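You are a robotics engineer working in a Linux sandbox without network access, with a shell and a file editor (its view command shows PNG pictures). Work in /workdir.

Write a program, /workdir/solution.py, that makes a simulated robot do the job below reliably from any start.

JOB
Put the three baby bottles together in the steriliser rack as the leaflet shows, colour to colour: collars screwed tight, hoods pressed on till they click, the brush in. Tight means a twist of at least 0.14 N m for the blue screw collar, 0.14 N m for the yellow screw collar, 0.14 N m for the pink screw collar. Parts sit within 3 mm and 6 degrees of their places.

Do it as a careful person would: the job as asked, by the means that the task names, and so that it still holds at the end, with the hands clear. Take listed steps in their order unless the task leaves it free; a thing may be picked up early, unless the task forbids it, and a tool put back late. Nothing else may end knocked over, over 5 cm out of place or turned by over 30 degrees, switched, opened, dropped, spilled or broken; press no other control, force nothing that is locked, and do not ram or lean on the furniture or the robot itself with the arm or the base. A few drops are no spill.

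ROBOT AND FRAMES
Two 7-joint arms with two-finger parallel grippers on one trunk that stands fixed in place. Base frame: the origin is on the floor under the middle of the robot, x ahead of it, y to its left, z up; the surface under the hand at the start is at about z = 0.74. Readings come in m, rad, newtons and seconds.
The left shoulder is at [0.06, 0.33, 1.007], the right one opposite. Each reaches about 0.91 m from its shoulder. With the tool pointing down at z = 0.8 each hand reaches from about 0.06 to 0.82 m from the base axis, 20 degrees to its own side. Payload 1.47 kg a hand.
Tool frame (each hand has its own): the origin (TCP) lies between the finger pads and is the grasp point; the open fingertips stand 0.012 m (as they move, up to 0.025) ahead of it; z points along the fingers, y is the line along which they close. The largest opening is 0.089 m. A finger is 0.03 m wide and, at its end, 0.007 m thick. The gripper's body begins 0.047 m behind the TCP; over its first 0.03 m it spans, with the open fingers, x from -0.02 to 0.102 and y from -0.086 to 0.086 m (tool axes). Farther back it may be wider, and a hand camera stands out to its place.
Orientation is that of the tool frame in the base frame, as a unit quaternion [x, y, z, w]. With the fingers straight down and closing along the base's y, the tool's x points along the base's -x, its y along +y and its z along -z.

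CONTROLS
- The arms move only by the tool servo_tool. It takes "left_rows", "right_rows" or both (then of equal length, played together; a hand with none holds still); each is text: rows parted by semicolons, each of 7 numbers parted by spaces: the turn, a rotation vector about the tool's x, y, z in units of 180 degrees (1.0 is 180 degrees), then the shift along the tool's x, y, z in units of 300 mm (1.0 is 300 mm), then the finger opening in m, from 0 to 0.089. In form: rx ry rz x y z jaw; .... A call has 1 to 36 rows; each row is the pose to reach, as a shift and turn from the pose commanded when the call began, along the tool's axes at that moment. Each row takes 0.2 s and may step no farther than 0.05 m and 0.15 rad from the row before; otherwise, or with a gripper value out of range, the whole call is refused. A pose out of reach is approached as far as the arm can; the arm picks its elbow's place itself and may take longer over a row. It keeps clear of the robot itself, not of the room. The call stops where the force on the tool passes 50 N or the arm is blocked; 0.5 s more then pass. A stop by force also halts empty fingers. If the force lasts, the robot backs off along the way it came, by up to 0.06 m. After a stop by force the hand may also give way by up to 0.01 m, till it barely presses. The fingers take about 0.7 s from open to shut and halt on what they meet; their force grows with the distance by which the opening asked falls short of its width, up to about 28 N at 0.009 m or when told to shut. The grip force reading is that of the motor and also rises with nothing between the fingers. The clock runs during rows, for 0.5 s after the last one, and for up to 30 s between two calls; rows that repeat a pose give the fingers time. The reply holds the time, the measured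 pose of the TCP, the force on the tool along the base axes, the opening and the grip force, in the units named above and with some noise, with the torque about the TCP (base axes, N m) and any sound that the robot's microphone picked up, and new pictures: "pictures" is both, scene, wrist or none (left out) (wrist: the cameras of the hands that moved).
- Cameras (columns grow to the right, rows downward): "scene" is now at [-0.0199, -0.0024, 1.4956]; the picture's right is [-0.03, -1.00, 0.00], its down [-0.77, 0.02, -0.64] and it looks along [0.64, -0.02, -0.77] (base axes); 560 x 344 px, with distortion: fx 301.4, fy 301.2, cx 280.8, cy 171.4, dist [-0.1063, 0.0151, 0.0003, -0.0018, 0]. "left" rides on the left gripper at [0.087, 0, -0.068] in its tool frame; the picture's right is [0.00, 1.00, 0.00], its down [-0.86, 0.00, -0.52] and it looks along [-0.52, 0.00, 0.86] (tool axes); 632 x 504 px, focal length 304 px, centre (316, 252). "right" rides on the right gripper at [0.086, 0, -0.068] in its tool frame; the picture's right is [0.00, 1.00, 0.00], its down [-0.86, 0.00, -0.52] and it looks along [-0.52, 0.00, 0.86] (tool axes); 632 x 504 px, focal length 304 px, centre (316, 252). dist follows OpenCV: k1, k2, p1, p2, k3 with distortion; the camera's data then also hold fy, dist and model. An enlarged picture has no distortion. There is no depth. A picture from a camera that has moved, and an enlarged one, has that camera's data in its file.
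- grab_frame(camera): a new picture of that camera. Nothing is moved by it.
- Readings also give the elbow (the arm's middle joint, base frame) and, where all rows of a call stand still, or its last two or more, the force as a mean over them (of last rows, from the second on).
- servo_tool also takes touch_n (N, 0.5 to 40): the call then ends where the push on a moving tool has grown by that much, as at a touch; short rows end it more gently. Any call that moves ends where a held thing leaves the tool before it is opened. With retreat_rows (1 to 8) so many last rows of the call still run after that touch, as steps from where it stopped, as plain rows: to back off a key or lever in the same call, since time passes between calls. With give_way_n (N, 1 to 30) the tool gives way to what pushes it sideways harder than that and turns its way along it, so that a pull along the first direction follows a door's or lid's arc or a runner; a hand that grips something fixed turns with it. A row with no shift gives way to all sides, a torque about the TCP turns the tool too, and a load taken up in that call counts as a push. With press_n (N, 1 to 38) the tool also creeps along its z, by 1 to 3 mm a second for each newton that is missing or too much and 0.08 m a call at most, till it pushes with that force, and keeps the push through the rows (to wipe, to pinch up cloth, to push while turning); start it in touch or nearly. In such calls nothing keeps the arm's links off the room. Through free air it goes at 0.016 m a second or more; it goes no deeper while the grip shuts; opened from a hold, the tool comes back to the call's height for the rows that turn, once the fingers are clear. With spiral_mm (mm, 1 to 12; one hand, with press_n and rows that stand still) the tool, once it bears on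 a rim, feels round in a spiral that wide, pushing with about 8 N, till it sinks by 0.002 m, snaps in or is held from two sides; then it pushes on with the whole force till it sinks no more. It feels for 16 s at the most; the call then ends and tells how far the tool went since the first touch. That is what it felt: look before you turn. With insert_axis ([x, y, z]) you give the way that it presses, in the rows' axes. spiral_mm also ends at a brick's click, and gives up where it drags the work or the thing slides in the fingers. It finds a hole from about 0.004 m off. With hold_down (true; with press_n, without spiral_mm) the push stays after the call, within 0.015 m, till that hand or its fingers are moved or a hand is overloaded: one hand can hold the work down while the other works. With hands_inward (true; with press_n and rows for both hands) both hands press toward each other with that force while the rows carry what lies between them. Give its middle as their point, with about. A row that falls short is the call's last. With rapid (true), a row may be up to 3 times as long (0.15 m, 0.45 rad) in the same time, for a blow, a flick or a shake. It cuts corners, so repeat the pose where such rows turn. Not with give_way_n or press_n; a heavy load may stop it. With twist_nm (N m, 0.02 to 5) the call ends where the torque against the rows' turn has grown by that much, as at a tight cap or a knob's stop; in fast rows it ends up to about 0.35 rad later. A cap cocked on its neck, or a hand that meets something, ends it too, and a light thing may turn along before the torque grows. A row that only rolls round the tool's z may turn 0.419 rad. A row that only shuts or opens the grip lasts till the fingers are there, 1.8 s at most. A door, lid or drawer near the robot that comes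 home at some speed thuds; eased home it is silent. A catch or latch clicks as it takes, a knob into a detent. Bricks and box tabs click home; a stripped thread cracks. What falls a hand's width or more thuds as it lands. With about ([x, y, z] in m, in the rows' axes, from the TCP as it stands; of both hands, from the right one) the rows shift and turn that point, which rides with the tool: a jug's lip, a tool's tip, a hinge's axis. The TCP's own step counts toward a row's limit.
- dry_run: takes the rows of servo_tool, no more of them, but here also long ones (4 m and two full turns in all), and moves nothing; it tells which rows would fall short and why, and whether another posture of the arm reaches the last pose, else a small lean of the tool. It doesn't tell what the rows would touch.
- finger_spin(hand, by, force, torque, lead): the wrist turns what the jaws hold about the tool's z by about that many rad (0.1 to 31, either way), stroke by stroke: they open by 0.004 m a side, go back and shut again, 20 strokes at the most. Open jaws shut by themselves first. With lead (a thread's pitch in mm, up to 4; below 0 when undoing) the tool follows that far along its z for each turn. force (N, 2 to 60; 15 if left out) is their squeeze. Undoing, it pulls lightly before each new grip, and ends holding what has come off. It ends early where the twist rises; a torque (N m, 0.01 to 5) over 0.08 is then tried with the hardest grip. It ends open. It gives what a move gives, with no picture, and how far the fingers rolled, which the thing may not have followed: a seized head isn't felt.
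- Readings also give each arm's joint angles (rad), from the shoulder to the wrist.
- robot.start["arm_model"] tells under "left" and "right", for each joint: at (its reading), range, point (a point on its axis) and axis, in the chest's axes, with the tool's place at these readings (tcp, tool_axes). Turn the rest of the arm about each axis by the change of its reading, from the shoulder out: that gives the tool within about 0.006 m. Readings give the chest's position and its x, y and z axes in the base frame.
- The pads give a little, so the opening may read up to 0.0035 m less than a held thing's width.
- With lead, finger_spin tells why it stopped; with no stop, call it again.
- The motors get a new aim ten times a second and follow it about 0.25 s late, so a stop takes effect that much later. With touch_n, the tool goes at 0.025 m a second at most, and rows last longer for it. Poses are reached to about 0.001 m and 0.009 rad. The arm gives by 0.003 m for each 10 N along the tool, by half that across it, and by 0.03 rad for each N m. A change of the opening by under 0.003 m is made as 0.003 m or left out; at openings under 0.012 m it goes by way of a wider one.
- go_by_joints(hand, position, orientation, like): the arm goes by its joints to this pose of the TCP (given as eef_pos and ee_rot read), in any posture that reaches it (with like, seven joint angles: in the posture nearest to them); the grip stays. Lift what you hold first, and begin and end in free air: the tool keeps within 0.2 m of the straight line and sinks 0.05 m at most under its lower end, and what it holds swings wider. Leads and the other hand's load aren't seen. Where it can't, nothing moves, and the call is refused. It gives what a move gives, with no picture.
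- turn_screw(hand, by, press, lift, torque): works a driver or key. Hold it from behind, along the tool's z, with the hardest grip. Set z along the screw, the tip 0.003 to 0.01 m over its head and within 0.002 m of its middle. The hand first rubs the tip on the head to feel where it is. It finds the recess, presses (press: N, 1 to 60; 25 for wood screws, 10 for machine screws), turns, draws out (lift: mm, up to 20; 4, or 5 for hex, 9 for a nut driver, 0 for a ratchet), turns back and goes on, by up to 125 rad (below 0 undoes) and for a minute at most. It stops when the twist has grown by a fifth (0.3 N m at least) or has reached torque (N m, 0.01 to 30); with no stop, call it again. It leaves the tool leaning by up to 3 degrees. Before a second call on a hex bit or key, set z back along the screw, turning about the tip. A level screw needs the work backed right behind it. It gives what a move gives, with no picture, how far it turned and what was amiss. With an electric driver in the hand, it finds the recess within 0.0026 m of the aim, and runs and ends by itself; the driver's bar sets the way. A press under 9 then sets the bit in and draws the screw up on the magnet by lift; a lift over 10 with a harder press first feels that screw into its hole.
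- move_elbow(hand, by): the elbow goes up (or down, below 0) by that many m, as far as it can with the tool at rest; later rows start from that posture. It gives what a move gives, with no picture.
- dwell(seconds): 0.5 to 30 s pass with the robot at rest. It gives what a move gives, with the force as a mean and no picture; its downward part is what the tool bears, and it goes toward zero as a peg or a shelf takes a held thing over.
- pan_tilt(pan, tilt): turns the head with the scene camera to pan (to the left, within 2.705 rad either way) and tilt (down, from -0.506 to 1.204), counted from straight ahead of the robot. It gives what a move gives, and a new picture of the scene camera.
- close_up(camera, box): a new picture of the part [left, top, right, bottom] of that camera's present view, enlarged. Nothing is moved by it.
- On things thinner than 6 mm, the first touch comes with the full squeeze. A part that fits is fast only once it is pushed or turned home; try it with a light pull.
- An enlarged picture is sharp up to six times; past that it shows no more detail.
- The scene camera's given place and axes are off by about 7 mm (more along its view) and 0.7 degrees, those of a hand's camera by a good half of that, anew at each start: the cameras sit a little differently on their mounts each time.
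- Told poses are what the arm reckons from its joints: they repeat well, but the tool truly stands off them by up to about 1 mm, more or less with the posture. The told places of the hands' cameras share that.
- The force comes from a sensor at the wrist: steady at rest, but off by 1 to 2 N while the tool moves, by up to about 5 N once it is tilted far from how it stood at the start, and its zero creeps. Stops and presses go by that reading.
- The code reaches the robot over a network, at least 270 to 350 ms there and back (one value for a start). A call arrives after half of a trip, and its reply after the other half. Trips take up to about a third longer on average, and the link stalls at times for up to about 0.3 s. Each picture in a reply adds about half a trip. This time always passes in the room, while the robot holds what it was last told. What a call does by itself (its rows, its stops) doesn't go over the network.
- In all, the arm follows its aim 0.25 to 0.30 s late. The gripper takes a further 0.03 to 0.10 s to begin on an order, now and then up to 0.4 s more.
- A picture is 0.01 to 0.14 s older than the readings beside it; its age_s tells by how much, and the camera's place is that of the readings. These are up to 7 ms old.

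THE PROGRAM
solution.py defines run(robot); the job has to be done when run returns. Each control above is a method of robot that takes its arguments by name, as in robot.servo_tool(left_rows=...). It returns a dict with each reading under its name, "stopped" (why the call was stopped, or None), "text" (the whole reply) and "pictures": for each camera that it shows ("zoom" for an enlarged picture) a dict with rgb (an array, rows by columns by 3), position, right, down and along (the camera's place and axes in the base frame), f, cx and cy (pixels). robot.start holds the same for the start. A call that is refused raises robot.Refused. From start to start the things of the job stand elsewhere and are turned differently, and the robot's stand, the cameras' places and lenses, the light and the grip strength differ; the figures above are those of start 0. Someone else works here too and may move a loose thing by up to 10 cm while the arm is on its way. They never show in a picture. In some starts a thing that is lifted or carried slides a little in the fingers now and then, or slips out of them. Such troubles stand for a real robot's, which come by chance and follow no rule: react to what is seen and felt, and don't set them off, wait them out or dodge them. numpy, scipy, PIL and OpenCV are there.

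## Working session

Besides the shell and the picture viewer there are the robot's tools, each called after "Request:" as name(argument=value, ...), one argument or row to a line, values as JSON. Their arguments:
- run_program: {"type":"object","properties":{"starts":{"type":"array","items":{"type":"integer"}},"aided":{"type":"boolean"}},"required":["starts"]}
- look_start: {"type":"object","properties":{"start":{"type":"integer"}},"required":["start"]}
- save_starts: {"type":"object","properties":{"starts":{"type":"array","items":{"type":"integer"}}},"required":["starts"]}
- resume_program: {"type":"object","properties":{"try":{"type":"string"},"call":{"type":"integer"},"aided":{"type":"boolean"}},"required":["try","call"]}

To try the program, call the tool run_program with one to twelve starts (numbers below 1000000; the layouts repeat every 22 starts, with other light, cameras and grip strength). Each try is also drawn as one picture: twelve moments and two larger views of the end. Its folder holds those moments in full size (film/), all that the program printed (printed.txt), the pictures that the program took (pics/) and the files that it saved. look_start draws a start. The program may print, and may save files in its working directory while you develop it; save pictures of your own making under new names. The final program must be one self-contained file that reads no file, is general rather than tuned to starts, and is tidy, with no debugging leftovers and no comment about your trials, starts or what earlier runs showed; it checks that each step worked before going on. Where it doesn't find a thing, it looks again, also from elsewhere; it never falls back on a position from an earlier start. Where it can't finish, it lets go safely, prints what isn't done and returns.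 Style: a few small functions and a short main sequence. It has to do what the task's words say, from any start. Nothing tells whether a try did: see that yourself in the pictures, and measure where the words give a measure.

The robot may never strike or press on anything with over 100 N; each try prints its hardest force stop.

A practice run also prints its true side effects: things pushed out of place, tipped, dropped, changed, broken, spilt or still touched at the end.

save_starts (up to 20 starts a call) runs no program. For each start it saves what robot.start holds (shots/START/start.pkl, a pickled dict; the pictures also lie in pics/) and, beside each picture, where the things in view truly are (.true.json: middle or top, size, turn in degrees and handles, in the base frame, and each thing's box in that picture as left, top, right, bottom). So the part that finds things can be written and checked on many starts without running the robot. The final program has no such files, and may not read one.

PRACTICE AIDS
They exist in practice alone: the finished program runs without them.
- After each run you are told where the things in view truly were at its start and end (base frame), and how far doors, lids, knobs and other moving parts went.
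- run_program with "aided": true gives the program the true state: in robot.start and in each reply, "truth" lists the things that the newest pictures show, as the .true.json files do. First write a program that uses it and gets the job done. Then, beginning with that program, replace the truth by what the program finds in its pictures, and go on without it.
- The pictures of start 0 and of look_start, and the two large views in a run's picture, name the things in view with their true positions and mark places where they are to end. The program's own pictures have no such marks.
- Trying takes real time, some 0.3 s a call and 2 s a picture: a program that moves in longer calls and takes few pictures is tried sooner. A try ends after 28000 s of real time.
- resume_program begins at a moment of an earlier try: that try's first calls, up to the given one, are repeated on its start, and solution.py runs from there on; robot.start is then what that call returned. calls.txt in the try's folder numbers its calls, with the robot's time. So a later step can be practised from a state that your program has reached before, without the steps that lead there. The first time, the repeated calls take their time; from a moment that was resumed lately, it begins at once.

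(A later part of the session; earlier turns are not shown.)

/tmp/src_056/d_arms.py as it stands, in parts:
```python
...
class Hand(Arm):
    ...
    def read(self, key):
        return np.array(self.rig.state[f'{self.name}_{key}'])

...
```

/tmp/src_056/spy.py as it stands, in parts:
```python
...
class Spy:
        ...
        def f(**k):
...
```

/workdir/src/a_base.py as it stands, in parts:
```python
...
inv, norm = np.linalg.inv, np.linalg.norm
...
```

```bash
cd /workdir; grep "==" runs/063_start139/trace.txt | cut -c1-60 | tail -14; ./t3 063_start142 191 206 200; ./t3 063_start155 151 166 200;  ./t3 063_start138 152 200 200
```

```text
    == teat blue #165 t=505.8 real=759
    == collar yellow #179 t=543.8 real=843
    == collar pink #194 t=586.8 real=935
    == collar blue #208 t=629.3 real=1020
    == screwing yellow #223 t=676.4 real=1105
    == screwing pink #273 t=809.2 real=1560
    == screwing blue #323 t=932.9 real=2002
    == screwing blue #344 t=998.0 real=2109
    == hood yellow #393 t=1128.1 real=2499
    == hood pink #408 t=1170.4 real=2564
    == hood blue #422 t=1211.1 real=2626
    == pressing yellow #436 t=1250.7 real=2683
    == pressing pink #442 t=1269.2 real=2710
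    == pressing blue #448 t=1287.1 real=2739
#191 {pic,l7} p=[0.5234,-0.0276,1.0404] F=[0.1,-0.1,0.4] w=0.0399 
 fit244 teat n=1 was=0.63 score=0.72 d=[-0.3 -0.5 2.8] rot=0.0 err=[-1.1 1.2 2.8] tilt 0.0/0
 fit245 teat n=1 was=0.63 score=0.80 d=[-1.2 -0.9 7.7] rot=4.1 err=[-2. 0.8 7.7] tilt 4.1/0
 == teat blue #191
 way left cost=0.7 w=0.030 slant=30 tilt=15 p=[0.4392 0.4165 0.7827]
#192 go_by {left} p=[0.4379,0.4368,0.8991] F=[0.1,0.2,0.6] w=0.0399 
#193 {pic,l2} p=[0.4381,0.4366,0.8992] F=[0.3,-0.1,0.7] w=0.0399 
 fit246 teat n=1 was=0.58 score=0.83 d=[ 0.8 0.7 -0.1] rot=0.7 err=[-0. 0.6 2.2] tilt 26.8/27
#194 {pic,l3,T6} p=[0.4399,0.4283,0.8257] F=[0.1,0.0,0.7] w=0.0399 
 fit247 teat n=2 was=0.86 score=0.88 d=[-0.1 -0.2 -0.5] rot=1.2 err=[-0.1 0.4 1.7] tilt 27.9/27
#195 {l2,T6} p=[0.4395,0.416,0.7805] F=[0.0,0.1,0.8] w=0.0399 
#196 {l1} p=[0.4396,0.4163,0.7807] F=[0.0,0.1,1.0] w=0.0211 
#197 {pic,l4} p=[0.4391,0.4162,0.8313] F=[0.3,0.1,0.2] w=0.0208 
 fit248 held teat n=1 was=0.77 score=0.80 d=[0.6 0.5 0.5] rot=2.6 err=[0.4 0.3 0.9] tilt 30.1/29
 way left cost=0.5 w=0.030 slant=33 tilt=33 p=[0.5466 0.1512 0.9088]
#198 {l2} p=[0.4391,0.4166,0.8806] F=[0.1,0.1,0.4] w=0.0208 
#199 go_by {left} p=[0.5669,0.1647,0.999] F=[0.2,0.2,0.2] w=0.0208 
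#200 {pic,l2,T6} p=[0.5669,0.1651,0.9992] F=[0.1,0.1,0.3] w=0.0208 
 fit252 held teat n=1 was=0.50 score=0.59 d=[1.1 0.7 0.8] rot=0.0 err=[0. 1.2 1.2] tilt 0.3/3
 fit256 yellow bottle n=1 was=0.30 score=0.76 d=[ 0.1 -0.6 2.4] rot=0.0 err=[0.4 0. 2.4] tilt 0.0/0
#201 {pic,l3,T6} p=[0.5455,0.149,0.9297] F=[0.1,0.2,0.3] w=0.0208 
 fit257 held teat n=1 was=0.54 score=0.53 d=[0.2 0.1 0.3] rot=0.0 err=[0.8 1.2 0.9] tilt 0.3/3
 fit261 yellow bottle n=2 was=0.52 score=0.66 d=[0.4 0.7 1.7] rot=0.0 err=[0.5 0.1 1.7] tilt 0.0/0
#202 {l1,T6} p=[0.5447,0.1489,0.9301] F=[0.0,0.1,0.4] w=0.0208 
#203 {l1,T6} p=[0.5449,0.1488,0.9227] F=[0.0,0.2,0.5] w=0.0208 stopped in row 1: TOUCH
#204 {l1} p=[0.5449,0.1488,0.9227] F=[0.1,0.1,0.4] w=0.0399 
#205 {pic,l7} p=[0.5803,0.1732,1.03] F=[0.2,0.0,0.2] w=0.0399 
 fit262 teat n=1 was=0.09 score=0.16 d=[-0. -1.2 1.2] rot=0.1 err=[ 0.7 9.9 -4.8] tilt 0.1/27
 fit263 teat n=1 was=0.09 score=0.36 d=[ 3.9 -0.9 18.5] rot=25.4 err=[ 4.6 10.2 12.5] tilt 26.4/27
 TROUBLE the part does not sit in its place
#206 go_by {left} p=[0.2995,0.4642,1.0593] F=[0.1,-0.1,0.7] w=0.0399 
#151 {pic,l7} p=[0.5425,0.0553,1.0424] F=[-0.1,-0.8,0.4] w=0.04 
 fit219 teat n=1 was=0.52 score=0.65 d=[-1. 1. -1.1] rot=0.1 err=[-1.9 1.4 -1.1] tilt 0.1/0
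 fit220 teat n=1 was=0.52 score=0.68 d=[-0.8 0.7 -1. ] rot=1.7 err=[-1.8 1.1 -1. ] tilt 1.7/0
 == teat pink #151
 way left cost=2.1 w=0.030 slant=45 tilt=24 p=[0.791 0.3555 0.7822]
#152 go_by {left} p=[0.7758,0.3845,0.8947] F=[-0.1,-1.0,0.4] w=0.04 
#153 {pic,l2} p=[0.7758,0.3841,0.895] F=[-0.4,-1.0,0.5] w=0.04 
 fit221 teat n=1 was=0.33 score=0.82 d=[1.2 0.8 0.1] rot=4.3 err=[-0.5 0.1 -0. ] tilt 33.1/29
#154 {pic,l3,T6} p=[0.7875,0.3711,0.8242] F=[-0.2,-0.8,0.6] w=0.04 
 fit222 teat n=2 was=0.87 score=0.86 d=[-0. -0.1 0.1] rot=0.8 err=[-0.5 0.1 0. ] tilt 32.3/29
#155 {l2,T6} p=[0.793,0.3555,0.7827] F=[-0.2,-0.9,0.6] w=0.04 
#156 {l1} p=[0.7928,0.3556,0.7825] F=[0.0,-0.8,0.4] w=0.0208 
#157 {pic,l4} p=[0.7936,0.3558,0.8329] F=[-0.1,-1.0,0.3] w=0.0208 
 fit223 held teat n=1 was=0.64 score=0.70 d=[-0.8 0.1 0.2] rot=1.5 err=[-1.5 1.2 0.5] tilt 33.7/30
 way left cost=0.9 w=0.030 slant=46 tilt=46 p=[ 0.5478 -0.034 0.9095]
#158 {l2} p=[0.7746,0.3534,0.8827] F=[-0.6,-0.7,0.5] w=0.0208 
#159 go_by {left} p=[0.5678,-0.0088,0.9934] F=[0.1,-1.1,0.3] w=0.0208 
#160 {pic,l2,T6} p=[0.5677,-0.0087,0.993] F=[0.0,-1.1,0.4] w=0.0208 
 fit227 held teat n=1 was=0.54 score=0.60 d=[-0.2 -0.1 -0.2] rot=0.1 err=[ 0.5 0.8 -0.7] tilt 0.3/4
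 fit231 yellow bottle n=1 was=0.46 score=0.77 d=[4.6 0.9 2.6] rot=0.0 err=[4.7 1.4 2.6] tilt 0.0/0
#161 {pic,l3,T6} p=[0.5481,-0.0355,0.9327] F=[0.2,-1.1,0.6] w=0.0208 
 fit232 held teat n=1 was=0.55 score=0.53 d=[ 0.3 0.5 -0.6] rot=0.0 err=[ 1.2 1.5 -0.6] tilt 0.3/4
 fit236 yellow bottle n=2 was=0.47 score=0.73 d=[-0.2 2. 1.6] rot=0.0 err=[2.9 0.9 1.6] tilt 0.0/0
#162 {l1,T6} p=[0.5483,-0.0354,0.9328] F=[0.1,-1.1,0.5] w=0.0208 
#163 {l1,T6} p=[0.5486,-0.0358,0.9229] F=[-0.2,-0.7,1.5] w=0.0208 stopped in row 1: TOUCH
#164 {l1} p=[0.5488,-0.0357,0.9228] F=[0.0,-0.9,0.6] w=0.04 
#165 {pic,l7} p=[0.5841,0.01,1.018] F=[0.0,-1.2,0.5] w=0.04 
 fit237 teat n=1 was=0.09 score=0.39 d=[-1.5 -4.6 9.3] rot=0.1 err=[3.8 5.1 3.3] tilt 0.1/27
 fit238 teat n=1 was=0.09 score=0.84 d=[-4.3 -8.7 8.2] rot=27.3 err=[1. 1. 2.2] tilt 28.5/27
 TROUBLE the part does not sit in its place
#166 go_by {left} p=[0.2998,0.464,1.0598] F=[-0.1,-0.9,0.3] w=0.04 
#152 {pic,l7} p=[0.5442,0.0023,1.0428] F=[-0.2,-0.5,0.2] w=0.04 
 fit264 teat n=1 was=0.63 score=0.65 d=[ 0.4 -0.5 2.1] rot=0.1 err=[ 0.9 -0.7 2.1] tilt 0.1/0
 fit265 teat n=1 was=0.63 score=0.66 d=[ 1.2 -1.5 5. ] rot=1.3 err=[ 1.8 -1.8 5. ] tilt 1.3/0
 == teat pink #152
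 way right cost=0.5 w=0.030 slant=15 tilt=16 p=[ 0.435 -0.0407 0.7807]
#153 go_by {left} p=[0.299,0.4144,1.0599] F=[-0.5,-0.4,0.3] w=0.04 
#154 go_by {right} p=[0.4188,-0.0261,0.8977] F=[0.3,0.0,0.3] w=0.05 
#155 {pic,r2} p=[0.4188,-0.0261,0.8977] F=[0.3,0.2,0.4] w=0.04 
 fit266 teat n=1 was=0.73 score=0.79 d=[0.3 0. 0.9] rot=1.8 err=[-0.4 1.7 2.2] tilt 21.8/23
#156 {pic,r3,T6} p=[0.4271,-0.0309,0.8242] F=[0.4,0.2,0.6] w=0.04 
 fit267 teat n=2 was=0.76 score=0.81 d=[-0.1 -0.5 -1.4] rot=1.1 err=[-0.5 1.2 0.8] tilt 22.5/23
#157 {r2,T6} p=[0.4344,-0.0423,0.7788] F=[0.3,0.0,0.4] w=0.04 
#158 {r1} p=[0.4344,-0.0424,0.7788] F=[0.2,0.1,0.9] w=0.0207 
#159 {pic,r4} p=[0.4345,-0.042,0.8294] F=[0.3,0.3,0.1] w=0.0207 
 fit268 held teat n=1 was=0.72 score=0.73 d=[-0.2 -0.4 -0.5] rot=5.4 err=[-1. -0.7 -0.3] tilt 26.5/24
 way right cost=0.2 w=0.030 slant=20 tilt=20 p=[ 0.5464 -0.0933 0.9098]
#160 {r3} p=[0.4346,-0.0421,0.9288] F=[0.5,0.2,0.2] w=0.0207 
#161 go_by {right} p=[0.5612,-0.0977,1.0047] F=[0.1,-0.5,0.2] w=0.0207 
#162 {pic,r2,T6} p=[0.5612,-0.0978,1.0046] F=[0.1,-0.2,0.0] w=0.0207 
 fit272 held teat n=1 was=0.72 score=0.70 d=[ 0.1 -0.1 0. ] rot=0.0 err=[-0.1 0.2 -0.2] tilt 0.2/4
 fit276 yellow bottle n=1 was=0.44 score=0.66 d=[0. 1.4 0.7] rot=0.0 err=[0.5 1.2 0.7] tilt 0.0/0
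#163 {pic,r3,T6} p=[0.5461,-0.0914,0.9323] F=[0.1,-0.2,0.2] w=0.0207 
 fit277 held teat n=1 was=0.72 score=0.71 d=[ 0.3 -0.1 0. ] rot=0.0 err=[ 0. 0.5 -0.4] tilt 0.2/4
 fit281 yellow bottle n=2 was=0.64 score=0.66 d=[ 0.2 -0.6 0.3] rot=0.0 err=[0.3 1. 0.3] tilt 0.0/0
#164 {r1,T6} p=[0.5463,-0.0915,0.9324] F=[0.2,-0.2,0.1] w=0.0207 
#165 {r1,T6} p=[0.5458,-0.0908,0.9231] F=[0.2,-0.3,0.0] w=0.0207 stopped in row 1: TOUCH
#166 {r1} p=[0.5459,-0.0918,0.9234] F=[0.2,-0.1,0.2] w=0.04 
#167 {pic,r7} p=[0.5721,-0.0996,1.0378] F=[0.3,-0.1,0.1] w=0.04 
 fit282 teat n=1 was=0.15 score=0.38 d=[-5.3 6.6 5.1] rot=0.0 err=[-0.9 -1.8 -0.9] tilt 0.0/26
 fit283 teat n=1 was=0.15 score=0.44 d=[-3.2 7.4 4.5] rot=17.2 err=[ 1.2 -1.1 -1.5] tilt 17.5/26
 TROUBLE the part does not sit in its place
#168 go_by {right} p=[0.2994,-0.4061,1.0604] F=[0.5,0.5,0.4] w=0.04 
 fit284 teat n=4 was=0.65 score=0.82 d=[-0.6 -0.9 0.4] rot=0.1 err=[-1. 0.2 0.4] tilt 0.1/0
 fit285 teat n=4 was=0.65 score=0.83 d=[-0.7 -1.2 0.3] rot=1.2 err=[-1.2 -0. 0.3] tilt 1.2/0
 fit286 vent n=4 was=0.70 score=0.91 d=[0.8 0.4 0.9] rot=0.1 err=[-0.6 0.5 0.9] tilt 0.1/0
 fit287 vent n=4 was=0.70 score=0.92 d=[0.7 0.7 1. ] rot=0.9 err=[-0.7 0.8 1. ] tilt 0.9/0
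 survey #174 rack [0.5425 0.0041 0.76 ] 8 loose; 8 done
 == teat blue #174
 way right cost=0.3 w=0.030 slant=15 tilt=15 p=[ 0.539 -0.0903 0.9149]
#175 go_by {left} p=[0.3001,0.4144,1.0601] F=[-0.1,-0.6,0.8] w=0.0884 
#176 go_by {right} p=[0.5212,-0.1003,1.0326] F=[0.3,0.0,0.0] w=0.0888 
#177 {pic,r2} p=[0.5211,-0.1002,1.0326] F=[0.2,-0.1,0.0] w=0.0403 
 fit288 teat n=1 was=0.48 score=0.58 d=[-1. -0.1 0. ] rot=0.0 err=[ 2.1 -7.2 -0.8] tilt 0.0/26
#178 {pic,r3,T6} p=[0.5279,-0.0961,0.958] F=[0.2,-0.2,-0.1] w=0.04 
 fit289 teat n=2 was=0.54 score=0.54 d=[ 0.2 -0.1 0. ] rot=0.0 err=[ 2.3 -7.3 -0.8] tilt 0.0/26
#179 {r2,T6} p=[0.5385,-0.0899,0.9144] F=[0.3,0.0,0.0] w=0.04 
#180 {r1} p=[0.5391,-0.0899,0.9161] F=[1.0,-0.2,2.6] w=0.0348 
 TROUBLE the fingers missed the teat
#181 {r1} p=[0.5382,-0.0901,0.9153] F=[0.3,0.0,0.0] w=0.0451 
#182 {pic,r7} p=[0.5206,-0.1014,1.0325] F=[0.6,0.2,0.0] w=0.0451 
#183 go_by {right} p=[0.2995,-0.4065,1.0596] F=[0.2,-0.2,0.2] w=0.0451 
 fit290 teat n=3 was=0.63 score=0.76 d=[-0.2 -1.5 0.5] rot=0.0 err=[-0.6 0.3 0.5] tilt 0.0/0
 fit291 teat n=3 was=0.63 score=0.76 d=[-0.1 -1.5 0.5] rot=0.1 err=[-0.6 0.3 0.5] tilt 0.1/0
 fit292 vent n=4 was=0.65 score=0.85 d=[ 1. -0.3 1. ] rot=0.1 err=[-0.5 0.5 1. ] tilt 0.1/0
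 fit293 vent n=4 was=0.65 score=0.86 d=[1.1 0.1 1.2] rot=1.1 err=[-0.3 0.9 1.2] tilt 1.1/0
 survey #189 rack [0.5426 0.0048 0.76 ] 8 loose; 8 done
 == teat pink #189
 way right cost=0.2 w=0.030 slant=0 tilt=0 p=[ 0.541 -0.0871 0.9149]
#190 go_by {left} p=[0.3005,0.4142,1.0598] F=[-0.1,-0.7,0.2] w=0.0884 
#191 go_by {right} p=[0.5408,-0.0868,1.0349] F=[0.3,-0.3,0.1] w=0.0884 
#192 {pic,r2} p=[0.5407,-0.0871,1.0348] F=[0.4,-0.1,0.2] w=0.0396 
 fit294 teat n=1 was=0.28 score=0.47 d=[-1.8 0.6 -0. ] rot=0.0 err=[ 1.1 -4.5 -0.8] tilt 0.0/25
#193 {pic,r3,T6} p=[0.5391,-0.086,0.9597] F=[0.1,-0.1,0.1] w=0.0396 
 fit295 teat n=2 was=0.36 score=0.38 d=[-0.1 0.8 0. ] rot=0.0 err=[ 1. -3.7 -0.8] tilt 0.0/25
#194 {r2,T6} p=[0.5389,-0.0861,0.9147] F=[0.3,-0.2,0.4] w=0.0396 
#195 {r1} p=[0.5396,-0.0862,0.9165] F=[0.3,-0.8,2.7] w=0.0292 
#196 {pic,r4} p=[0.5393,-0.0858,0.9649] F=[0.3,-0.1,0.2] w=0.03 
 fit296 held teat n=1 was=0.14 score=0.62 d=[-1.7 0.3 3.5] rot=0.1 err=[-0. -0. -1.9] tilt 0.2/13
 way right cost=0.1 w=0.030 slant=14 tilt=14 p=[ 0.5474 -0.09 0.9057]
#197 go_by {right} p=[0.5581,-0.0898,1.0017] F=[0.3,-0.4,0.2] w=0.03 
#198 {pic,r2,T6} p=[0.5584,-0.0895,1.0019] F=[0.2,-0.2,0.2] w=0.03 
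 fit300 held teat n=1 was=0.67 score=0.68 d=[0.2 0. 0.2] rot=0.0 err=[-0.2 0.3 0.5] tilt 0.3/1
 fit304 yellow bottle n=1 was=0.54 score=0.67 d=[ 1.2 -0.9 1.2] rot=0.0 err=[0.7 0.9 1.2] tilt 0.0/0
#199 {pic,r3,T6} p=[0.5471,-0.0912,0.9281] F=[0.1,-0.1,0.3] w=0.03 
 fit305 held teat n=1 was=0.64 score=0.65 d=[0.6 0. 0.4] rot=0.0 err=[ 0.1 -0.3 1. ] tilt 0.3/1
 fit309 yellow bottle n=2 was=0.59 score=0.66 d=[0.1 0.2 0.9] rot=0.0 err=[0.5 0.9 0.9] tilt 0.0/0
#200 {r1,T6} p=[0.5462,-0.0916,0.9268] F=[-0.1,0.0,-0.3] w=0.03 
```

```bash
cd /workdir; ls dev; cat src/spy.py; cat src/dbg.py
```

```text
ba.py
bad_teat.pkl
bad_vent.pkl
base.py
calib.py
cover.py
dbg.py
e1.py
e2.py
e3.py
e4.py
e5.py
e6.py
e_swing.py
e_swing2.py
e_swing3.py
e_swing4.py
e_swing5.py
fingfit.py
first.py
found.py
graze.py
hoods.pkl
hoods.py
insp.py
kin.py
lineup.pkl
lineup.py
lineup2.py
lineup_out.pkl
mock.py
mont.py
owntop.py
owntop2.py
pen.py
pen2.py
py
resid.py
scene0.pkl
scene1.pkl
scene10.pkl
scene12.pkl
scene13.pkl
scene15.pkl
scene18.pkl
scene19.pkl
scene2.pkl
scene21.pkl
scene3.pkl
scene5.pkl
scr2.py
scr_plans.py
screws.py
sights.py
sights2.py
squash.py
sub.py
surveys.py
t_drop.py
t_plan.py
t_refused.py
t_seated.py
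t_survey.py
teats.py
teats2.py
vents.py
vis.py


# ================= development only
import glob, os, pickle, time, traceback
np.set_printoptions(precision=4, suppress=True, linewidth=200)
class Spy:
    def __init__(s, robot):
        s.r, s.n, s.start, s.Refused, s.last, s.truth = robot, 0, robot.start, robot.Refused, robot.start, {}
        s.log = open('trace.txt', 'w'); s.t0 = time.time()
    def __getattr__(s, name):
        def f(**k):
            try: r = getattr(s.r, name)(**k)
            except s.Refused as e:
                s.log.write(f"    REFUSED {name} { {a: np.round(b, 3).tolist() for a, b in k.items() if a in ('position', 'orientation', 'like')} } {str(e)[:400]}\n"); raise
            s.n += 1; s.last = r
            extra = ' | '.join(l for l in r['text'].split('\n') if 'joints allow' not in l and not l.startswith(('left_', 'right_', 'clock', 'chest', 'head', 'truth')))
            hs = [h for h in ('left', 'right') if h + '_rows' in k or k.get('hand') == h]
            a = {x: (v.count(';') + 1 if x.endswith('rows') else v) for x, v in k.items() if x not in ('position', 'orientation', 'like') and v != 'none'}
            if 'like' in k and np.abs(np.subtract(k['like'], r[k['hand'] + '_joint angles'])).max() > .5: extra += f" OFFPOSTURE like={np.round(k['like'], 2).tolist()}"
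            s.log.write(f"#{s.n} t={r['clock']} real={time.time()-s.t0:.0f} {name[:5]} {a} " + ' '.join(f"p={r[h+'_eef_pos']} F={r[h+'_ft_force']} M={r[h+'_moment']} w={r[h+'_grip_width']} g={r[h+'_finger_force']} q={np.round(r[h+'_joint angles'],2).tolist()}" for h in hs) + f" {extra[:260]}\n"); s.log.flush()
            return r
        return f
SPY = None; RESUME = None; FITS = 0; STOP = globals().get('STOP')
def say(*a):
    SPY.log.write('    ' + ' '.join(map(str, a)) + '\n'); SPY.log.flush()
_View = View.__init__
def _view(self, picture, tcp, width, mount, gains):
    _View(self, picture, tcp, width, mount, gains)
    os.makedirs('v', exist_ok=True); self.file = os.path.abspath(f"v/{SPY.n:04d}_{int(abs(tcp[1])*1e4)}.pkl")
    self.truth = SPY.last.get('truth')
    pickle.dump(({**picture, 'rgb': cv2.imencode('.png', picture['rgb'])[1]}, tcp, width, mount, gains, self.truth), open(self.file, 'wb'))
View.__init__ = _view
KINDS = {'bottle': 'bottle', 'collar': 'collar', 'hood': 'hood', 'tube': 'vent', 'teat': 'teat', 'brush': 'brush'}
def versus(part, truth):
    T = [t for t in truth or [] if KINDS.get(t['name'].split()[-1]) == part.kind]
    if not T: return ''
    t = min(T, key=lambda t: norm(part.middle - t['centre']))
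    return f"err={np.round((part.middle - t['centre'])*1000,1)} tilt {np.degrees(lean(part.pose)):.1f}/{t.get('tilt')}"
_track = track
def track(parts, views, doubt, about=None):
    global FITS
    score, motion = _track(parts, views, doubt, about); FITS += 1; p = parts[len(parts) // 2]; q = p.at(motion @ p.pose)
    pickle.dump(([tuple(x) for x in parts], [(v.file, v.screens, [tuple(t) for t in v.things]) for v in views], doubt, about, motion, score), open(f'v/fit{FITS:03d}.pkl', 'wb'))
    SPY.log.write(f"      fit{FITS} {'held ' if about is not None else ''}{p.name} n={len(views)} was={agreement(parts, views):.2f} score={score:.2f} d={np.round((q.middle-p.middle)*1000,1)} rot={np.degrees(norm(np.cross(p.pose[:3,2],q.pose[:3,2]))):.1f} {versus(q, views[-1].truth) if views else ''}\n")
    return score, motion
_Rig = Rig.__init__
def _rig(self, robot):
    if RESUME is None: return _Rig(self, robot)
    class R: start = RESUME['start']
    _Rig(self, R); self.robot, self.state = robot, robot.start
    for h, d in zip(self.hands, RESUME['hands']): h.__dict__.update(d)
Rig.__init__ = _rig
_survey = survey; _perform = perform; _run = run; _withdraw = withdraw
def survey(scene, rig, attempt, *a):
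    global RESUME
    if attempt > globals().get('MOST', 99) and len(scene.done) < len(JOBS): raise SystemExit
    if RESUME is not None and not RESUME.get('used'):
        RESUME['used'] = True; scene.board, scene.rack, scene.leaflet, scene.done, L = RESUME['scene']; scene.loose = [Part(*p) for p in L]
        for hand in rig.hands: hand.rest[1, 3] = np.clip(scene.board[1, 3] + .41 * hand.side, -.52, .52)
        return
    _survey(scene, rig, attempt, *a)
    say(f'survey #{SPY.n} rack', scene.rack[:3, 3], len(scene.loose), 'loose;', len(scene.done), 'done')
    for p in scene.loose: SPY.log.write(f'      {p.name} {p.middle} tilt {np.degrees(lean(p.pose)):.0f}\n')
def perform(scene, rig, kind, slot):
    pickle.dump(dict(start=RESUME['start'] if RESUME else SPY.start, n=SPY.n, clock=rig.state['clock'], pos=rig.state['left_eef_pos'] + rig.state['right_eef_pos'],
                     scene=(scene.board, scene.rack, scene.leaflet, set(scene.done), [tuple(p) for p in scene.loose]),
                     hands=[dict(aim=h.aim, jaw=h.jaw, span=h.span, engaged=h.engaged) for h in rig.hands]), open(f'ck_{SPY.n:04d}.pkl', 'wb'))
    if STOP and kind == STOP: raise SystemExit
    say(f"== {kind} {slot} #{SPY.n} t={rig.state['clock']} real={time.time()-SPY.t0:.0f}")
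    try: _perform(scene, rig, kind, slot)
    except Trouble as t:
        SPY.log.write(f'    TROUBLE {t}\n' + ''.join(traceback.format_tb(t.__traceback__)[-3:])); raise
_feasible = feasible
def feasible(way, part):
    w = _feasible(way, part)
    SPY.log.write(f'      way {w.hand.name} cost={w.cost:.1f} w={w.grasp.width:.3f} slant={180-np.degrees(lean(w.grasp.pose)):.0f} tilt={180-np.degrees(lean(w.tool)):.0f} p={w.tool[:3,3]} q={np.round(w.joints,2)}\n')
    return w
def run(robot):
    global SPY, RESUME
    SPY = Spy(robot)
    if robot.start['clock'] > 1:
        s = robot.start
        for f in sorted(glob.glob('/workdir/runs/*/ck_*.pkl'), key=os.path.getmtime)[::-1]:
            c = pickle.load(open(f, 'rb'))
            if abs(c['clock'] - s['clock']) < .5 and np.abs(np.subtract(c['pos'], s['left_eef_pos'] + s['right_eef_pos'])).max() < .002: RESUME = c; break
        SPY.n = RESUME['n']; print('resumed', f)
        s['pictures'] = {**RESUME['start']['pictures'], **(s.get('pictures') or {})}
    try: _run(SPY)
    except SystemExit: pass
    print(f'real {time.time()-SPY.t0:.0f} s, sim {SPY.last["clock"]} s')
import json,pickle,time
from PIL import Image
np.set_printoptions(precision=4, suppress=True, linewidth=200)
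def start(s): return pickle.load(open(f'/workdir/shots/{s}/start.pkl','rb'))
def calib(st): return {h:(find_mount(st['pictures'][h],st[h+'_grip_width']),white_balance(st['pictures'][h]['rgb'])) for h in('left','right')}
def load_log(run):
    st=start(run.split('start')[1]); C=calib(st); V={}
    for p in pickle.load(open(f'/workdir/runs/{run}/log.pkl','rb')):
        h=p['hand']; s=p['state']
        if h!='scene': V[p['name']]=View(p,s[h+'_eef_pos'],s[h+'_grip_width'],*C[h]); V[p['name']].state=s
    for h in C: V['s'+h[0]]=View(st['pictures'][h],st[h+'_eef_pos'],st[h+'_grip_width'],*C[h])
    return V
def truth(s):
    th={}
    for c in ('scene','left','right'):
        for t in json.load(open(f'/workdir/shots/{s%22}/pics/000_{c}.true.json'))['things']: th[(t['name'],tuple(t['centre']))]=t
    return list(th.values())
KIND={'bottle':'bottle','collar':'collar','hood':'hood','tube':'vent','teat':'teat','brush':'brush','rack':'rack'}
def kc(t):
    w=t['name'].split(); k=KIND.get(w[-1],'other')
    return k,(w[0] if k in('bottle','collar','hood') else 'orange' if k=='teat' else 'teal')
def draw(view,items,k=1,gamma=0.8,crop=None):
    im=(255*np.clip(view.rgb,0,1)**gamma).astype(np.uint8); im=cv2.resize(im,None,fx=k,fy=k,interpolation=cv2.INTER_CUBIC)
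    for e in edges(items,[view],.002):
        for u,f,m in zip(view.pixel(e.points),e.found,e.miss): cv2.circle(im,tuple(((u*k-.5)*16).astype(int)),16,(255,255,255) if f and abs(m)<max(1/e.scale,.0007) else (255,0,0),-1,cv2.LINE_AA,4)
    if crop:
        c=(view.pixel(items[0].middle)*k).astype(int); im=np.pad(im,((crop,crop),(crop,crop),(0,0))); c=np.clip(c,0,view.size*k); im=im[c[1]:c[1]+2*crop,c[0]:c[0]+2*crop]
    return im
def sheet(ims,cols,name='/workdir/v.png',scale=1):
    h=max(i.shape[0] for i in ims); w=max(i.shape[1] for i in ims); M=np.zeros((h*((len(ims)+cols-1)//cols),w*cols,3),np.uint8)
    for k,i in enumerate(ims): M[h*(k//cols):h*(k//cols)+i.shape[0],w*(k%cols):w*(k%cols)+i.shape[1]]=i
    if scale!=1: M=cv2.resize(M,None,fx=scale,fy=scale,interpolation=cv2.INTER_AREA)
    Image.fromarray(M).save(name)
SURVEYS=[0,1,2,3,5,10,12,13,15,18,19,21]
class FakeRobot:
    def __init__(s,n): s.start=start(n)
def load_scene(s):
    sc=Scene(); sc.board,sc.rack,sc.leaflet,L=pickle.load(open(f'/workdir/dev/scene{s}.pkl','rb')); sc.loose=[Part(*p) for p in L]; return sc
def wtxt(sc,w,part):
    r=room(sc,w.tool[None],sweep(w.grasp.width,GAP),surroundings(sc,sc.things(part)[1]))[0]
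    return f"{np.degrees(np.pi-lean(w.tool)):.0f}/{r*1000:.0f}"
def upto(s,job):
    sc=load_scene(s); rig=Rig(FakeRobot(s))
    for h in rig.hands: h.rest[1,3]=np.clip(sc.board[1,3]+.41*h.side,-.52,.52)
    for h in rig.hands: rig.state[h.name+'_joint angles']=h.posture(h.rest)
    for j in JOBS[:JOBS.index(job)]: sc.done.add(j)
    gone={k for k,_ in JOBS if all(j in sc.done for j in JOBS if j[0]==k)}
    sc.loose=[p for p in sc.loose if p.kind not in gone]; return sc,rig
def why(sc,hand,part,G,beside=None):
    own,rest=sc.things(part)
    if beside is None: beside=hand.other.body(hand.other.rest,hand.other.posture(hand.other.rest),WIDE)+[0,0,0,.04]
    obs=np.vstack([surroundings(sc,rest),beside])
    for g in G:
        tools=np.array([spun(part.pose,a)@g.pose for a in SPINS]); B=sweep(g.width,GAP)
        r=room(sc,tools,B,obs); gr=room(sc,tools,B,obs[:0]); o=clearance(tools,B,cloud(own)); q,ok=hand.solve(tools); ok=ok<np.inf; q2,ok2=hand.approach(np.array([hover(t) for t in tools]),q); ok2&=strain(q2)<np.inf; jump=np.abs(q2-q).max(1)>.8; ac=elbow_room(sc,hand,q,obs)>0; ac2=elbow_room(sc,hand,q2,obs)>0
        txt=''.join('_' if gr[i]<.001 else 'x' if r[i]<.001 else 'o' if o[i]<-.001 else 't' if np.pi-lean(tools[i])>TILT else 'r' if not ok[i] else 'h' if not ok2[i] else 'j' if jump[i] else 'a' if not ac[i] else 'A' if not ac2[i] else str(min(9,int(r[i]*1000))) for i in range(24))
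        if set(txt)!={'_'}: print(hand.name[0],f'{g.width*1000:.0f} h{g.pose[2,3]*1000:.0f} {180-np.degrees(lean(g.pose)):4.0f} {"top" if g.pose[2,0]>=0 else "bot"}',txt)
def load_view(f,screens=None,things=()):
    p,tcp,w,m,g,tr=pickle.load(open(f,'rb')); v=View({**p,'rgb':cv2.imdecode(p['rgb'],1)},tcp,w,m,g); v.truth=tr
    if screens: v.screens=screens
    v.things=[Part(*t) for t in things]
    return v
def load_fit(run,n):
    P,V,doubt,about,motion,score=pickle.load(open(f'/workdir/runs/{run}/v/fit{n:03d}.pkl','rb'))
    return [Part(*p) for p in P],[load_view(*v) for v in V],doubt,about,motion,score
def show_fits(run,ns,cols=4,scale=.6):
    ims=[]
    for n in ns:
        P,V,doubt,about,motion,score=load_fit(run,n); im=draw(V[-1],[p.at(motion@p.pose) for p in P])
        cv2.putText(im,f'{n} {P[0].name} {score:.2f}',(5,28),0,1,(0,0,0),4); cv2.putText(im,f'{n} {P[0].name} {score:.2f}',(5,28),0,1,(255,255,0),2); ims.append(im)
    sheet(ims,cols,scale=scale)
def load_ck(run,n):
    c=pickle.load(open(f'/workdir/runs/{run}/ck_{n:04d}.pkl','rb')); sc=Scene(); sc.board,sc.rack,sc.leaflet,sc.done,L=c['scene']; sc.loose=[Part(*p) for p in L]
    class R: start=c['start']
    rig=Rig(R); rig.state=dict(rig.state)
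    for h,d in zip(rig.hands,c['hands']):
        h.rest[1,3]=np.clip(sc.board[1,3]+.41*h.side,-.52,.52); h.__dict__.update(d); rig.state[h.name+'_joint angles']=h.posture(h.aim)
        rig.state[h.name+'_eef_pos']=h.aim[:3,3]; rig.state[h.name+'_ee_rot']=Rotation.from_matrix(h.aim[:3,:3]).as_quat()
    return sc,rig
```

```bash
cd /workdir; cat dev/teats2.py; cat dev/squash.py | head -40; cat dev/screws.py; ./t3 063_start139 262 275 160 | grep -v "^ fit"
```

```text
import glob,re,numpy as np,os,pickle
rows=[]
for d in sorted(sum((glob.glob('/workdir/runs/'+p) for p in PATS),[])):
    L=open(d+'/trace.txt').read().split('\n'); starts=[i for i,l in enumerate(L) if l.startswith('    == ')]+[len(L)]
    for a,b in zip(starts,starts[1:]):
        if '== teat' not in L[a]: continue
        B=L[a:b]; tr=[i for i,l in enumerate(B) if 'TROUBLE' in l]; trouble=B[tr[0]].split('TROUBLE')[1] if tr else ''
        B=B[:tr[0]] if tr else B
        W=[(i,l) for i,l in enumerate(B) if ' way ' in l and 'cost' in l]
        if len(W)<2 or 'moved first' in trouble: continue
        i,w=W[1]; slant=int(re.search(r'slant=(\d+)',w)[1]); span=.03
        C=[l for l in B[i:] if l.startswith('#')]; k=[j for j,l in enumerate(C) if float(re.search(r' g=(\S+)',l)[1])<2 and float(re.search(r' w=(\S+)',l)[1])>span+.005]
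        if not k: continue
        P=lambda l:np.array(eval(re.search(r'p=(\[.*?\])',l)[1]))
        pics=[l for l in C[:k[0]] if 'wrist' in l]; n=int(pics[-1].split()[0][1:]); f=glob.glob(d+'/v/%04d_*'%n)
        if not f: continue
        pic,tcp,_,_,_,T=pickle.load(open(f[0],'rb'))
        if not T: continue
        near=lambda name:min((t for t in T if t['name'].endswith(name)),key=lambda t:np.linalg.norm((np.array(t['centre'])-tcp)[:2])+.1*abs(t['centre'][2]-tcp[2]),default=None)
        t,v=near('teat'),near('tube') or near('bottle')
        v=min((x for x in T if x['name'].endswith(('tube','bottle'))),key=lambda x:np.linalg.norm(np.subtract(x['centre'],t['centre'])[:2])-.003*x['name'].endswith('tube'))
        off=np.array(t['centre'])+P(C[k[0]-1])-P(pics[-1])-v['centre']
        y=np.array(pic['right'])[:2]; y/=np.linalg.norm(y); x=np.array([y[1],-y[0]])
        rows.append((slant,d[-12:],L[a].split()[3],off[:2]@x*1000,off[:2]@y*1000,t.get('tilt'),v.get('tilt'),trouble))
for r in sorted(rows):
    if r[-1] or r[0]>SHOW or np.hypot(r[3],r[4])>1.8: print(*r[:3],'x %.1f y %.1f'%r[3:5],*r[5:])
print(np.percentile([np.hypot(r[3],r[4]) for r in rows],[25,50,75,90,100]))
import glob,re,os
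D=[]
for run in sorted(glob.glob('/workdir/runs/04[567]*')):
    name=os.path.basename(run); ns=[int(m) for m in re.findall(r'fit(\d+) held '+KIND_,open(run+'/trace.txt').read())][::4]
    for n in ns:
        P,V,doubt,about,motion,score=load_fit(name,n); v=V[0]; p=P[0]
        T=[t for t in v.truth or [] if t['name'].endswith(KIND_.split()[-1])]
        if not T: continue
        s=np.linalg.det(p.pose[:3,:3]); held=inv(v.tool@np.diag([1,s,1,1]))@p.pose
        t=min(T,key=lambda t:norm(p.middle-t['centre']))
        if norm(p.middle-t['centre'])>.01: continue
        D.append((name,n,v,p.at(held),s,np.array(t['centre']),t.get('tilt')))
D=D[::STEP]
ang=np.array([np.degrees(np.arccos((lambda e:e[2]/norm(e))(carry(inv(v.tool@h.pose),v.eye)-UP*.02))) for _,_,v,h,*_ in D])
print(len(D),'squash',np.percentile([d[4] for d in D],[0,50,100]),'angles',np.histogram(ang,[0,20,45,60,75,100,180])[0])
for give,bulge in OPTS:
    E=[];S=[];TT=[]
    for name,n,v,h,s,c,tilt in D:
        s2=min(s+give,1); sh=v.tool@np.diag([1+bulge*(1-s2),s2,1,1]); p=h.at(sh@h.pose)
        # keep the middle where it was
        p=p.at(moved(p.pose,carry(v.tool,h.middle)-p.middle))
        m=fit([p],[v],SLIPPED,FINE,v.tool); q=p.at(m@p.pose); S.append(agreement([q],[v])); E.append((q.middle-c)@v.tool[:3,:3]*1000)
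    E=np.array(E);S=np.array(S); out=f'{give:.2f} {bulge:.1f}'
    for lo,hi in((0,45),(45,70),(70,100),(100,180)):
        k=(ang>=lo)&(ang<hi)
        if k.any(): out+=f' | n{k.sum()} s{S[k].mean():.2f} m{np.round(E[k].mean(0),1)} r{np.sqrt((E[k]**2).sum(1).mean()):.1f}'
    print(out,flush=True)
import glob,re,os
rig=Rig(FakeRobot(0)); H={'left':rig.hands[0],'right':rig.hands[1]}
ALL=[]
for d in RUNS:
    cur=None; out=[]
    for l in open(d+'/trace.txt'):
        if l.startswith('    == '):
            cur=dict(F0=0,name=l.split()[2],tot=0,last=None,stops=[],Fopen=0,M=0,n=0) if 'screwing' in l else None
            if cur: out.append(cur)
        elif cur is not None and 'way ' in l: cur['hand']=l.split()[1]
        elif cur is not None and l.startswith('#') and cur.get('hand') and cur['hand']+'_rows' in l:
            q=np.array(eval(re.search(r'q=(\[.*?\])',l)[1])); T=H[cur['hand']].forward(q[None])[0][0]
            g=float(re.search(r' g=(\S+)',l)[1]); F=np.array(eval(re.search(r'F=(\[.*?\])',l)[1])); M=eval(re.search(r'M=(\[.*?\])',l)[1])
            if g>15:
                if cur['last'] is not None: a=rotvec(inv(cur['last'])@T)[2]; cur['tot']+=a; cur['in']+=a
                else: cur['in']=0; cur['n']+=1
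                cur['last']=T; cur['M']=M[2]
                if 'torque grew' in l: cur['stops'].append(f"{cur['n']}:{np.degrees(cur['in']):.0f}")
            else:
                if cur['last'] is not None: cur['Fopen']=max(cur['Fopen'],norm(F-cur['F0']))
                else: cur['F0']=F
                cur['last']=None
    out=[c for c in out if c['n']]
    ALL+=[np.degrees(c['tot']) for c in out]
    print(os.path.basename(d),int(d.split('start')[1])%22,' | '.join(f"{c['name'][0]} {np.degrees(c['tot']):.0f} M{c['M']:.2f} F{c['Fopen']:.1f} {','.join(c['stops'])}" for c in out))
print(np.percentile(ALL,[0,1,2,5,25,50,75,100]))
#262 {l1} p=[0.544,0.1031,0.8871] F=[0.4,0.0,-0.7] w=0.0525 
#263 {l1} p=[0.544,0.103,0.8871] F=[0.3,0.1,-0.3] w=0.0525 
#264 {l1} p=[0.544,0.103,0.8871] F=[0.0,-0.2,-0.6] w=0.0525 
#265 {l1} p=[0.544,0.1029,0.8871] F=[0.5,0.3,-0.6] w=0.0614 
#266 {l5} p=[0.5442,0.104,0.8875] F=[0.1,0.3,-0.7] w=0.0614 
#267 {l1} p=[0.5442,0.1037,0.8877] F=[0.6,-0.9,-0.3] w=0.0528 
#268 {l1} p=[0.5442,0.1039,0.8878] F=[0.3,-2.2,-0.4] w=0.0528 
#269 {l1} p=[0.5443,0.1038,0.8879] F=[0.1,0.3,-0.3] w=0.0621 
#270 {pic,l7} p=[0.5433,0.1044,1.0081] F=[0.3,0.4,-0.8] w=0.0621 
#271 go_by {left} p=[0.2998,0.5141,1.0601] F=[0.1,0.0,-0.5] w=0.0621 
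#272 {r1} p=[0.5338,0.1021,0.8308] F=[0.2,0.3,-1.1] w=0.0653 
#273 {pic,r6} p=[0.4569,0.1025,0.8951] F=[0.4,0.1,-1.0] w=0.0653 
 == screwing pink #273
 way left cost=1.2 w=0.052 slant=0 tilt=0 p=[0.5428 0.009 0.8918]
#274 {r1} p=[0.4575,0.102,0.9198] F=[0.3,0.3,-0.8] w=0.0653 
#275 go_by {right} p=[0.4571,0.009,0.9202] F=[0.5,0.3,-0.7] w=0.0653 
```

```bash
cd /workdir; cat > dev/teats3.py <<'E'
import glob,re,numpy as np,os,pickle
rows=[]
for d in sorted(sum((glob.glob('/workdir/runs/'+p) for p in PATS),[])):
    if not os.path.exists(d+'/trace.txt'): continue
    L=open(d+'/trace.txt').read().split('\n'); starts=[i for i,l in enumerate(L) if l.startswith('    == ')]+[len(L)]
    for a,b in zip(starts,starts[1:]):
        if '== teat' not in L[a]: continue
        B=L[a:b]; tr=[i for i,l in enumerate(B) if 'TROUBLE' in l]; trouble=B[tr[0]].split('TROUBLE')[1][:30] if tr else ''
        B=B[:tr[0]] if tr else B
        W=[(i,l) for i,l in enumerate(B) if ' way ' in l and 'cost' in l]
        if len(W)<2 or 'moved first' in trouble: continue
        i,w=W[1]; slant=int(re.search(r'slant=(\d+)',w)[1]); span=.03; zplan=float(re.search(r'p=\[(.*?)\]',w)[1].split()[2])
        C=[l for l in B[i:] if l.startswith('#')]; k=[j for j,l in enumerate(C) if float(re.search(r' g=(\S+)',l)[1])<2 and float(re.search(r' w=(\S+)',l)[1])>span+.005]
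        if not k: continue
        P=lambda l:np.array(eval(re.search(r'p=(\[.*?\])',l)[1]))
        pics=[l for l in C[:k[0]] if 'wrist' in l]; n=int(pics[-1].split()[0][1:]); f=glob.glob(d+'/v/%04d_*'%n)
        if not f: continue
        pic,tcp,_,_,_,T=pickle.load(open(f[0],'rb'))
        if not T: continue
        t=min((t for t in T if t['name'].endswith('teat')),key=lambda t:np.linalg.norm(np.array(t['centre'])-tcp),default=None)
        if not t: continue
        v=min((x for x in T if x['name'].endswith(('tube','bottle'))),key=lambda x:np.linalg.norm(np.subtract(x['centre'],t['centre'])[:2])-.003*x['name'].endswith('tube'))
        c=np.array(t['centre'])+P(C[k[0]-1])-P(pics[-1]); off=c-v['centre']
        y=np.array(pic['right'])[:2]; y/=np.linalg.norm(y); x=np.array([y[1],-y[0]])
        rows.append((slant,d[-12:],L[a].split()[3],off[:2]@x*1000,off[:2]@y*1000,(c[2]-.897)*1000,t.get('tilt'),v.get('tilt'),float(re.search(r' w=(\S+)',C[k[0]-1])[1]),trouble))
R=np.array([[r[0],r[3],r[4],r[5],r[6] or 0,r[8],bool(r[9])] for r in rows])
print(len(R),'fails',R[:,-1].sum())
for lo,hi in ((0,10),(10,25),(25,40),(40,60),(60,85),(85,180)):
    k=(R[:,0]>=lo)&(R[:,0]<hi)
    if k.any(): print(lo,hi,'n',k.sum(),'fail',R[k,-1].sum(),'short<5:',(R[k,3]<5).sum(),'off rms',np.sqrt((R[k,1:3]**2).mean(0)).round(1),'mean',R[k,1:3].mean(0).round(1),'tilt',R[k,4].mean().round(1))
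for lo,hi in ((-9,3),(3,8),(8,11),(11,13),(13,14),(14,30)):
    k=(R[:,3]>=lo)&(R[:,3]<hi)
    if k.any(): print('short',lo,hi,'n',k.sum(),'fail',R[k,-1].sum(),'w',R[k,5].mean().round(4),'off',np.hypot(R[k,1],R[k,2]).mean().round(1),'tilt',R[k,4].mean().round(1))
for r in sorted(rows):
    if r[-1] or (r[6] or 0)>2 or np.hypot(r[3],r[4])>2: print(*r[:3],'x %.1f y %.1f short %.1f'%r[3:6],*r[6:])
E
(echo "PATS=['04[5-9]*','05*','06*']"; cat dev/teats3.py) | python3
```

```text
Traceback (most recent call last):
  File "<stdin>", line 17, in <module>
IndexError: list index out of range
```

```bash
cd /workdir; sed -i "s/pics=\[l for l in C\[:k\[0\]\] if 'wrist' in l\]; n=/pics=[l for l in C[:k[0]] if 'wrist' in l]\n        if not pics: continue\n        n=/" dev/teats3.py; (echo "PATS=['04[5-9]*','05*','06*']"; cat dev/teats3.py) | python3
```

```text
219 fails 9.0
0 10 n 134 fail 0.0 short<5: 3 off rms [0.9 0.6] mean [ 0. -0.] tilt 0.8
10 25 n 49 fail 2.0 short<5: 4 off rms [0.9 0.7] mean [-0.2 -0. ] tilt 1.5
25 40 n 16 fail 1.0 short<5: 0 off rms [1.2 0.9] mean [0.4 0.2] tilt 2.9
40 60 n 9 fail 5.0 short<5: 0 off rms [3.7 0.5] mean [2.7 0. ] tilt 2.9
85 180 n 11 fail 1.0 short<5: 0 off rms [1.1 0.9] mean [ 0.9 -0. ] tilt 2.6
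short -9 3 n 7 fail 0.0 w 0.0299 off 1.3 tilt 4.3
short 11 13 n 94 fail 2.0 w 0.0217 off 0.9 tilt 1.0
short 13 14 n 115 fail 5.0 w 0.0211 off 1.1 tilt 1.4
short 14 30 n 3 fail 2.0 w 0.0208 off 3.7 tilt 2.3
0 /056_start97 #149 x -2.3 y -2.4 short 12.9 1 7 0.0208 
0 058_start117 #138 x 1.4 y 2.6 short 14.6 0 8 0.0208 
0 060_start132 #259 x 2.0 y 0.3 short 13.2 0 0 0.0207 
0 063_start145 #199 x -2.1 y 0.3 short 13.0 0 0 0.0211 
1 058_start114 #151 x -0.1 y 0.2 short 13.3 3 0 0.0208 
1 063_start142 #212 x -0.1 y 0.7 short 1.6 3 0 0.0304 
3 /055_start73 #165 x 0.9 y 0.3 short 14.0 3 0 0.0207 
3 /055_start79 #180 x 0.1 y 0.2 short 13.1 3 0 0.0209 
3 /056_start89 #135 x -0.8 y 0.4 short 12.8 4 0 0.0207 
3 058_start112 #183 x -1.1 y 0.1 short 12.9 3 0 0.0208 
4 /055_start70 #137 x -1.4 y -0.1 short 13.2 4 0 0.0209 
4 /055_start83 #154 x -1.7 y 0.8 short 13.5 4 0 0.0208 
4 /055_start86 #139 x 0.0 y -0.9 short 13.5 5 0 0.0207 
4 056_start100 #135 x 0.3 y 1.4 short 13.2 5 0 0.0208 
5 /055_start81 #135 x -1.5 y -0.3 short 12.6 5 0 0.0281 
5 /055_start83 #140 x -2.0 y -1.5 short 13.2 6 0 0.0208 
5 /055_start88 #138 x -2.0 y 0.6 short 13.5 5 0 0.0207 
6 /055_start88 #152 x -2.4 y -0.0 short 13.4 6 0 0.0207 
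12 056_start102 #135 x -2.5 y 0.6 short 13.1 2 0 0.0211 
12 063_start155 #172 x -1.7 y 2.2 short 2.8 11 0 0.0296 
13 058_start109 #191 x -2.2 y -1.4 short 11.6 2 0 0.0208 
15 058_start115 #202 x 0.1 y 0.2 short 12.8 0 0 0.0209  the part does not sit in its 
15 063_start147 #166 x -2.0 y -1.0 short 12.8 0 0 0.0209 
18 060_start127 #149 x 1.1 y -0.1 short 13.2 4 0 0.0211 
20 062_start131 #190 x -1.3 y -0.4 short 13.1 5 0 0.0208 
20 063_start138 #152 x 0.5 y -0.5 short 13.8 4 0 0.0207  the part does not sit in its 
21 058_start116 #156 x -0.2 y -0.9 short 13.3 3 0 0.0208 
21 060_start133 #170 x -0.1 y 0.5 short 0.6 6 0 0.03 
23 /056_start89 #209 x 1.0 y -1.8 short 2.0 6 0 0.0289 
26 060_start125 #151 x 2.8 y -2.6 short 12.5 10 0 0.0201 
31 /056_start90 #168 x -1.5 y 0.6 short 13.0 6 0 0.0208 
31 063_start138 #203 x 0.0 y -0.6 short 13.3 3 0 0.0207 
32 /055_start71 #190 x -1.4 y 1.1 short 13.4 3 0 0.0209 
32 058_start112 #212 x -1.0 y 0.9 short 12.7 3 0 0.0208 
32 058_start115 #237 x 1.4 y 0.3 short 13.4 4 0 0.0209 
32 062_start134 #202 x 1.1 y 0.2 short 12.8 3 0 0.0208 
33 063_start142 #191 x 2.0 y 0.1 short 14.0 3 0 0.0208  the part does not sit in its 
46 /055_start86 #167 x 1.6 y -0.7 short 13.5 3 0 0.0207 
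46 /056_start89 #149 x 6.1 y 0.7 short 14.8 4 0 0.0207  the part does not sit in its 
46 063_start155 #151 x 1.9 y -0.4 short 13.2 4 0 0.0208  the part does not sit in its 
47 060_start133 #149 x 2.9 y -0.5 short 13.2 3 0 0.0208  the part does not sit in its 
47 062_start155 #151 x 2.9 y 0.0 short 13.5 3 0 0.0208  the part does not sit in its 
48 058_start111 #151 x 7.9 y -0.2 short 13.4 3 0 0.0208  the part does not sit in its 
98 059_start111 #224 x 1.7 y -1.1 short 13.2 3 0 0.0208 
99 056_start107 #186 x 0.3 y 0.3 short 12.6 3 0 0.0208 
100 /054_start34 #141 x 0.9 y -0.7 short 12.8 3 0 0.0208 
100 058_start111 #172 x 0.5 y 2.0 short 13.1 2 0 0.0208 
100 060_start122 #208 x 1.1 y 0.5 short 13.0 3 0 0.0208 
101 /056_start89 #184 x 1.4 y -1.1 short 12.9 3 0 0.0207  the part does not sit in its 
101 056_start100 #163 x 1.4 y -0.1 short 12.7 3 0 0.0208 
101 063_start155 #186 x 0.5 y -0.4 short 13.5 3 0 0.0208 
```

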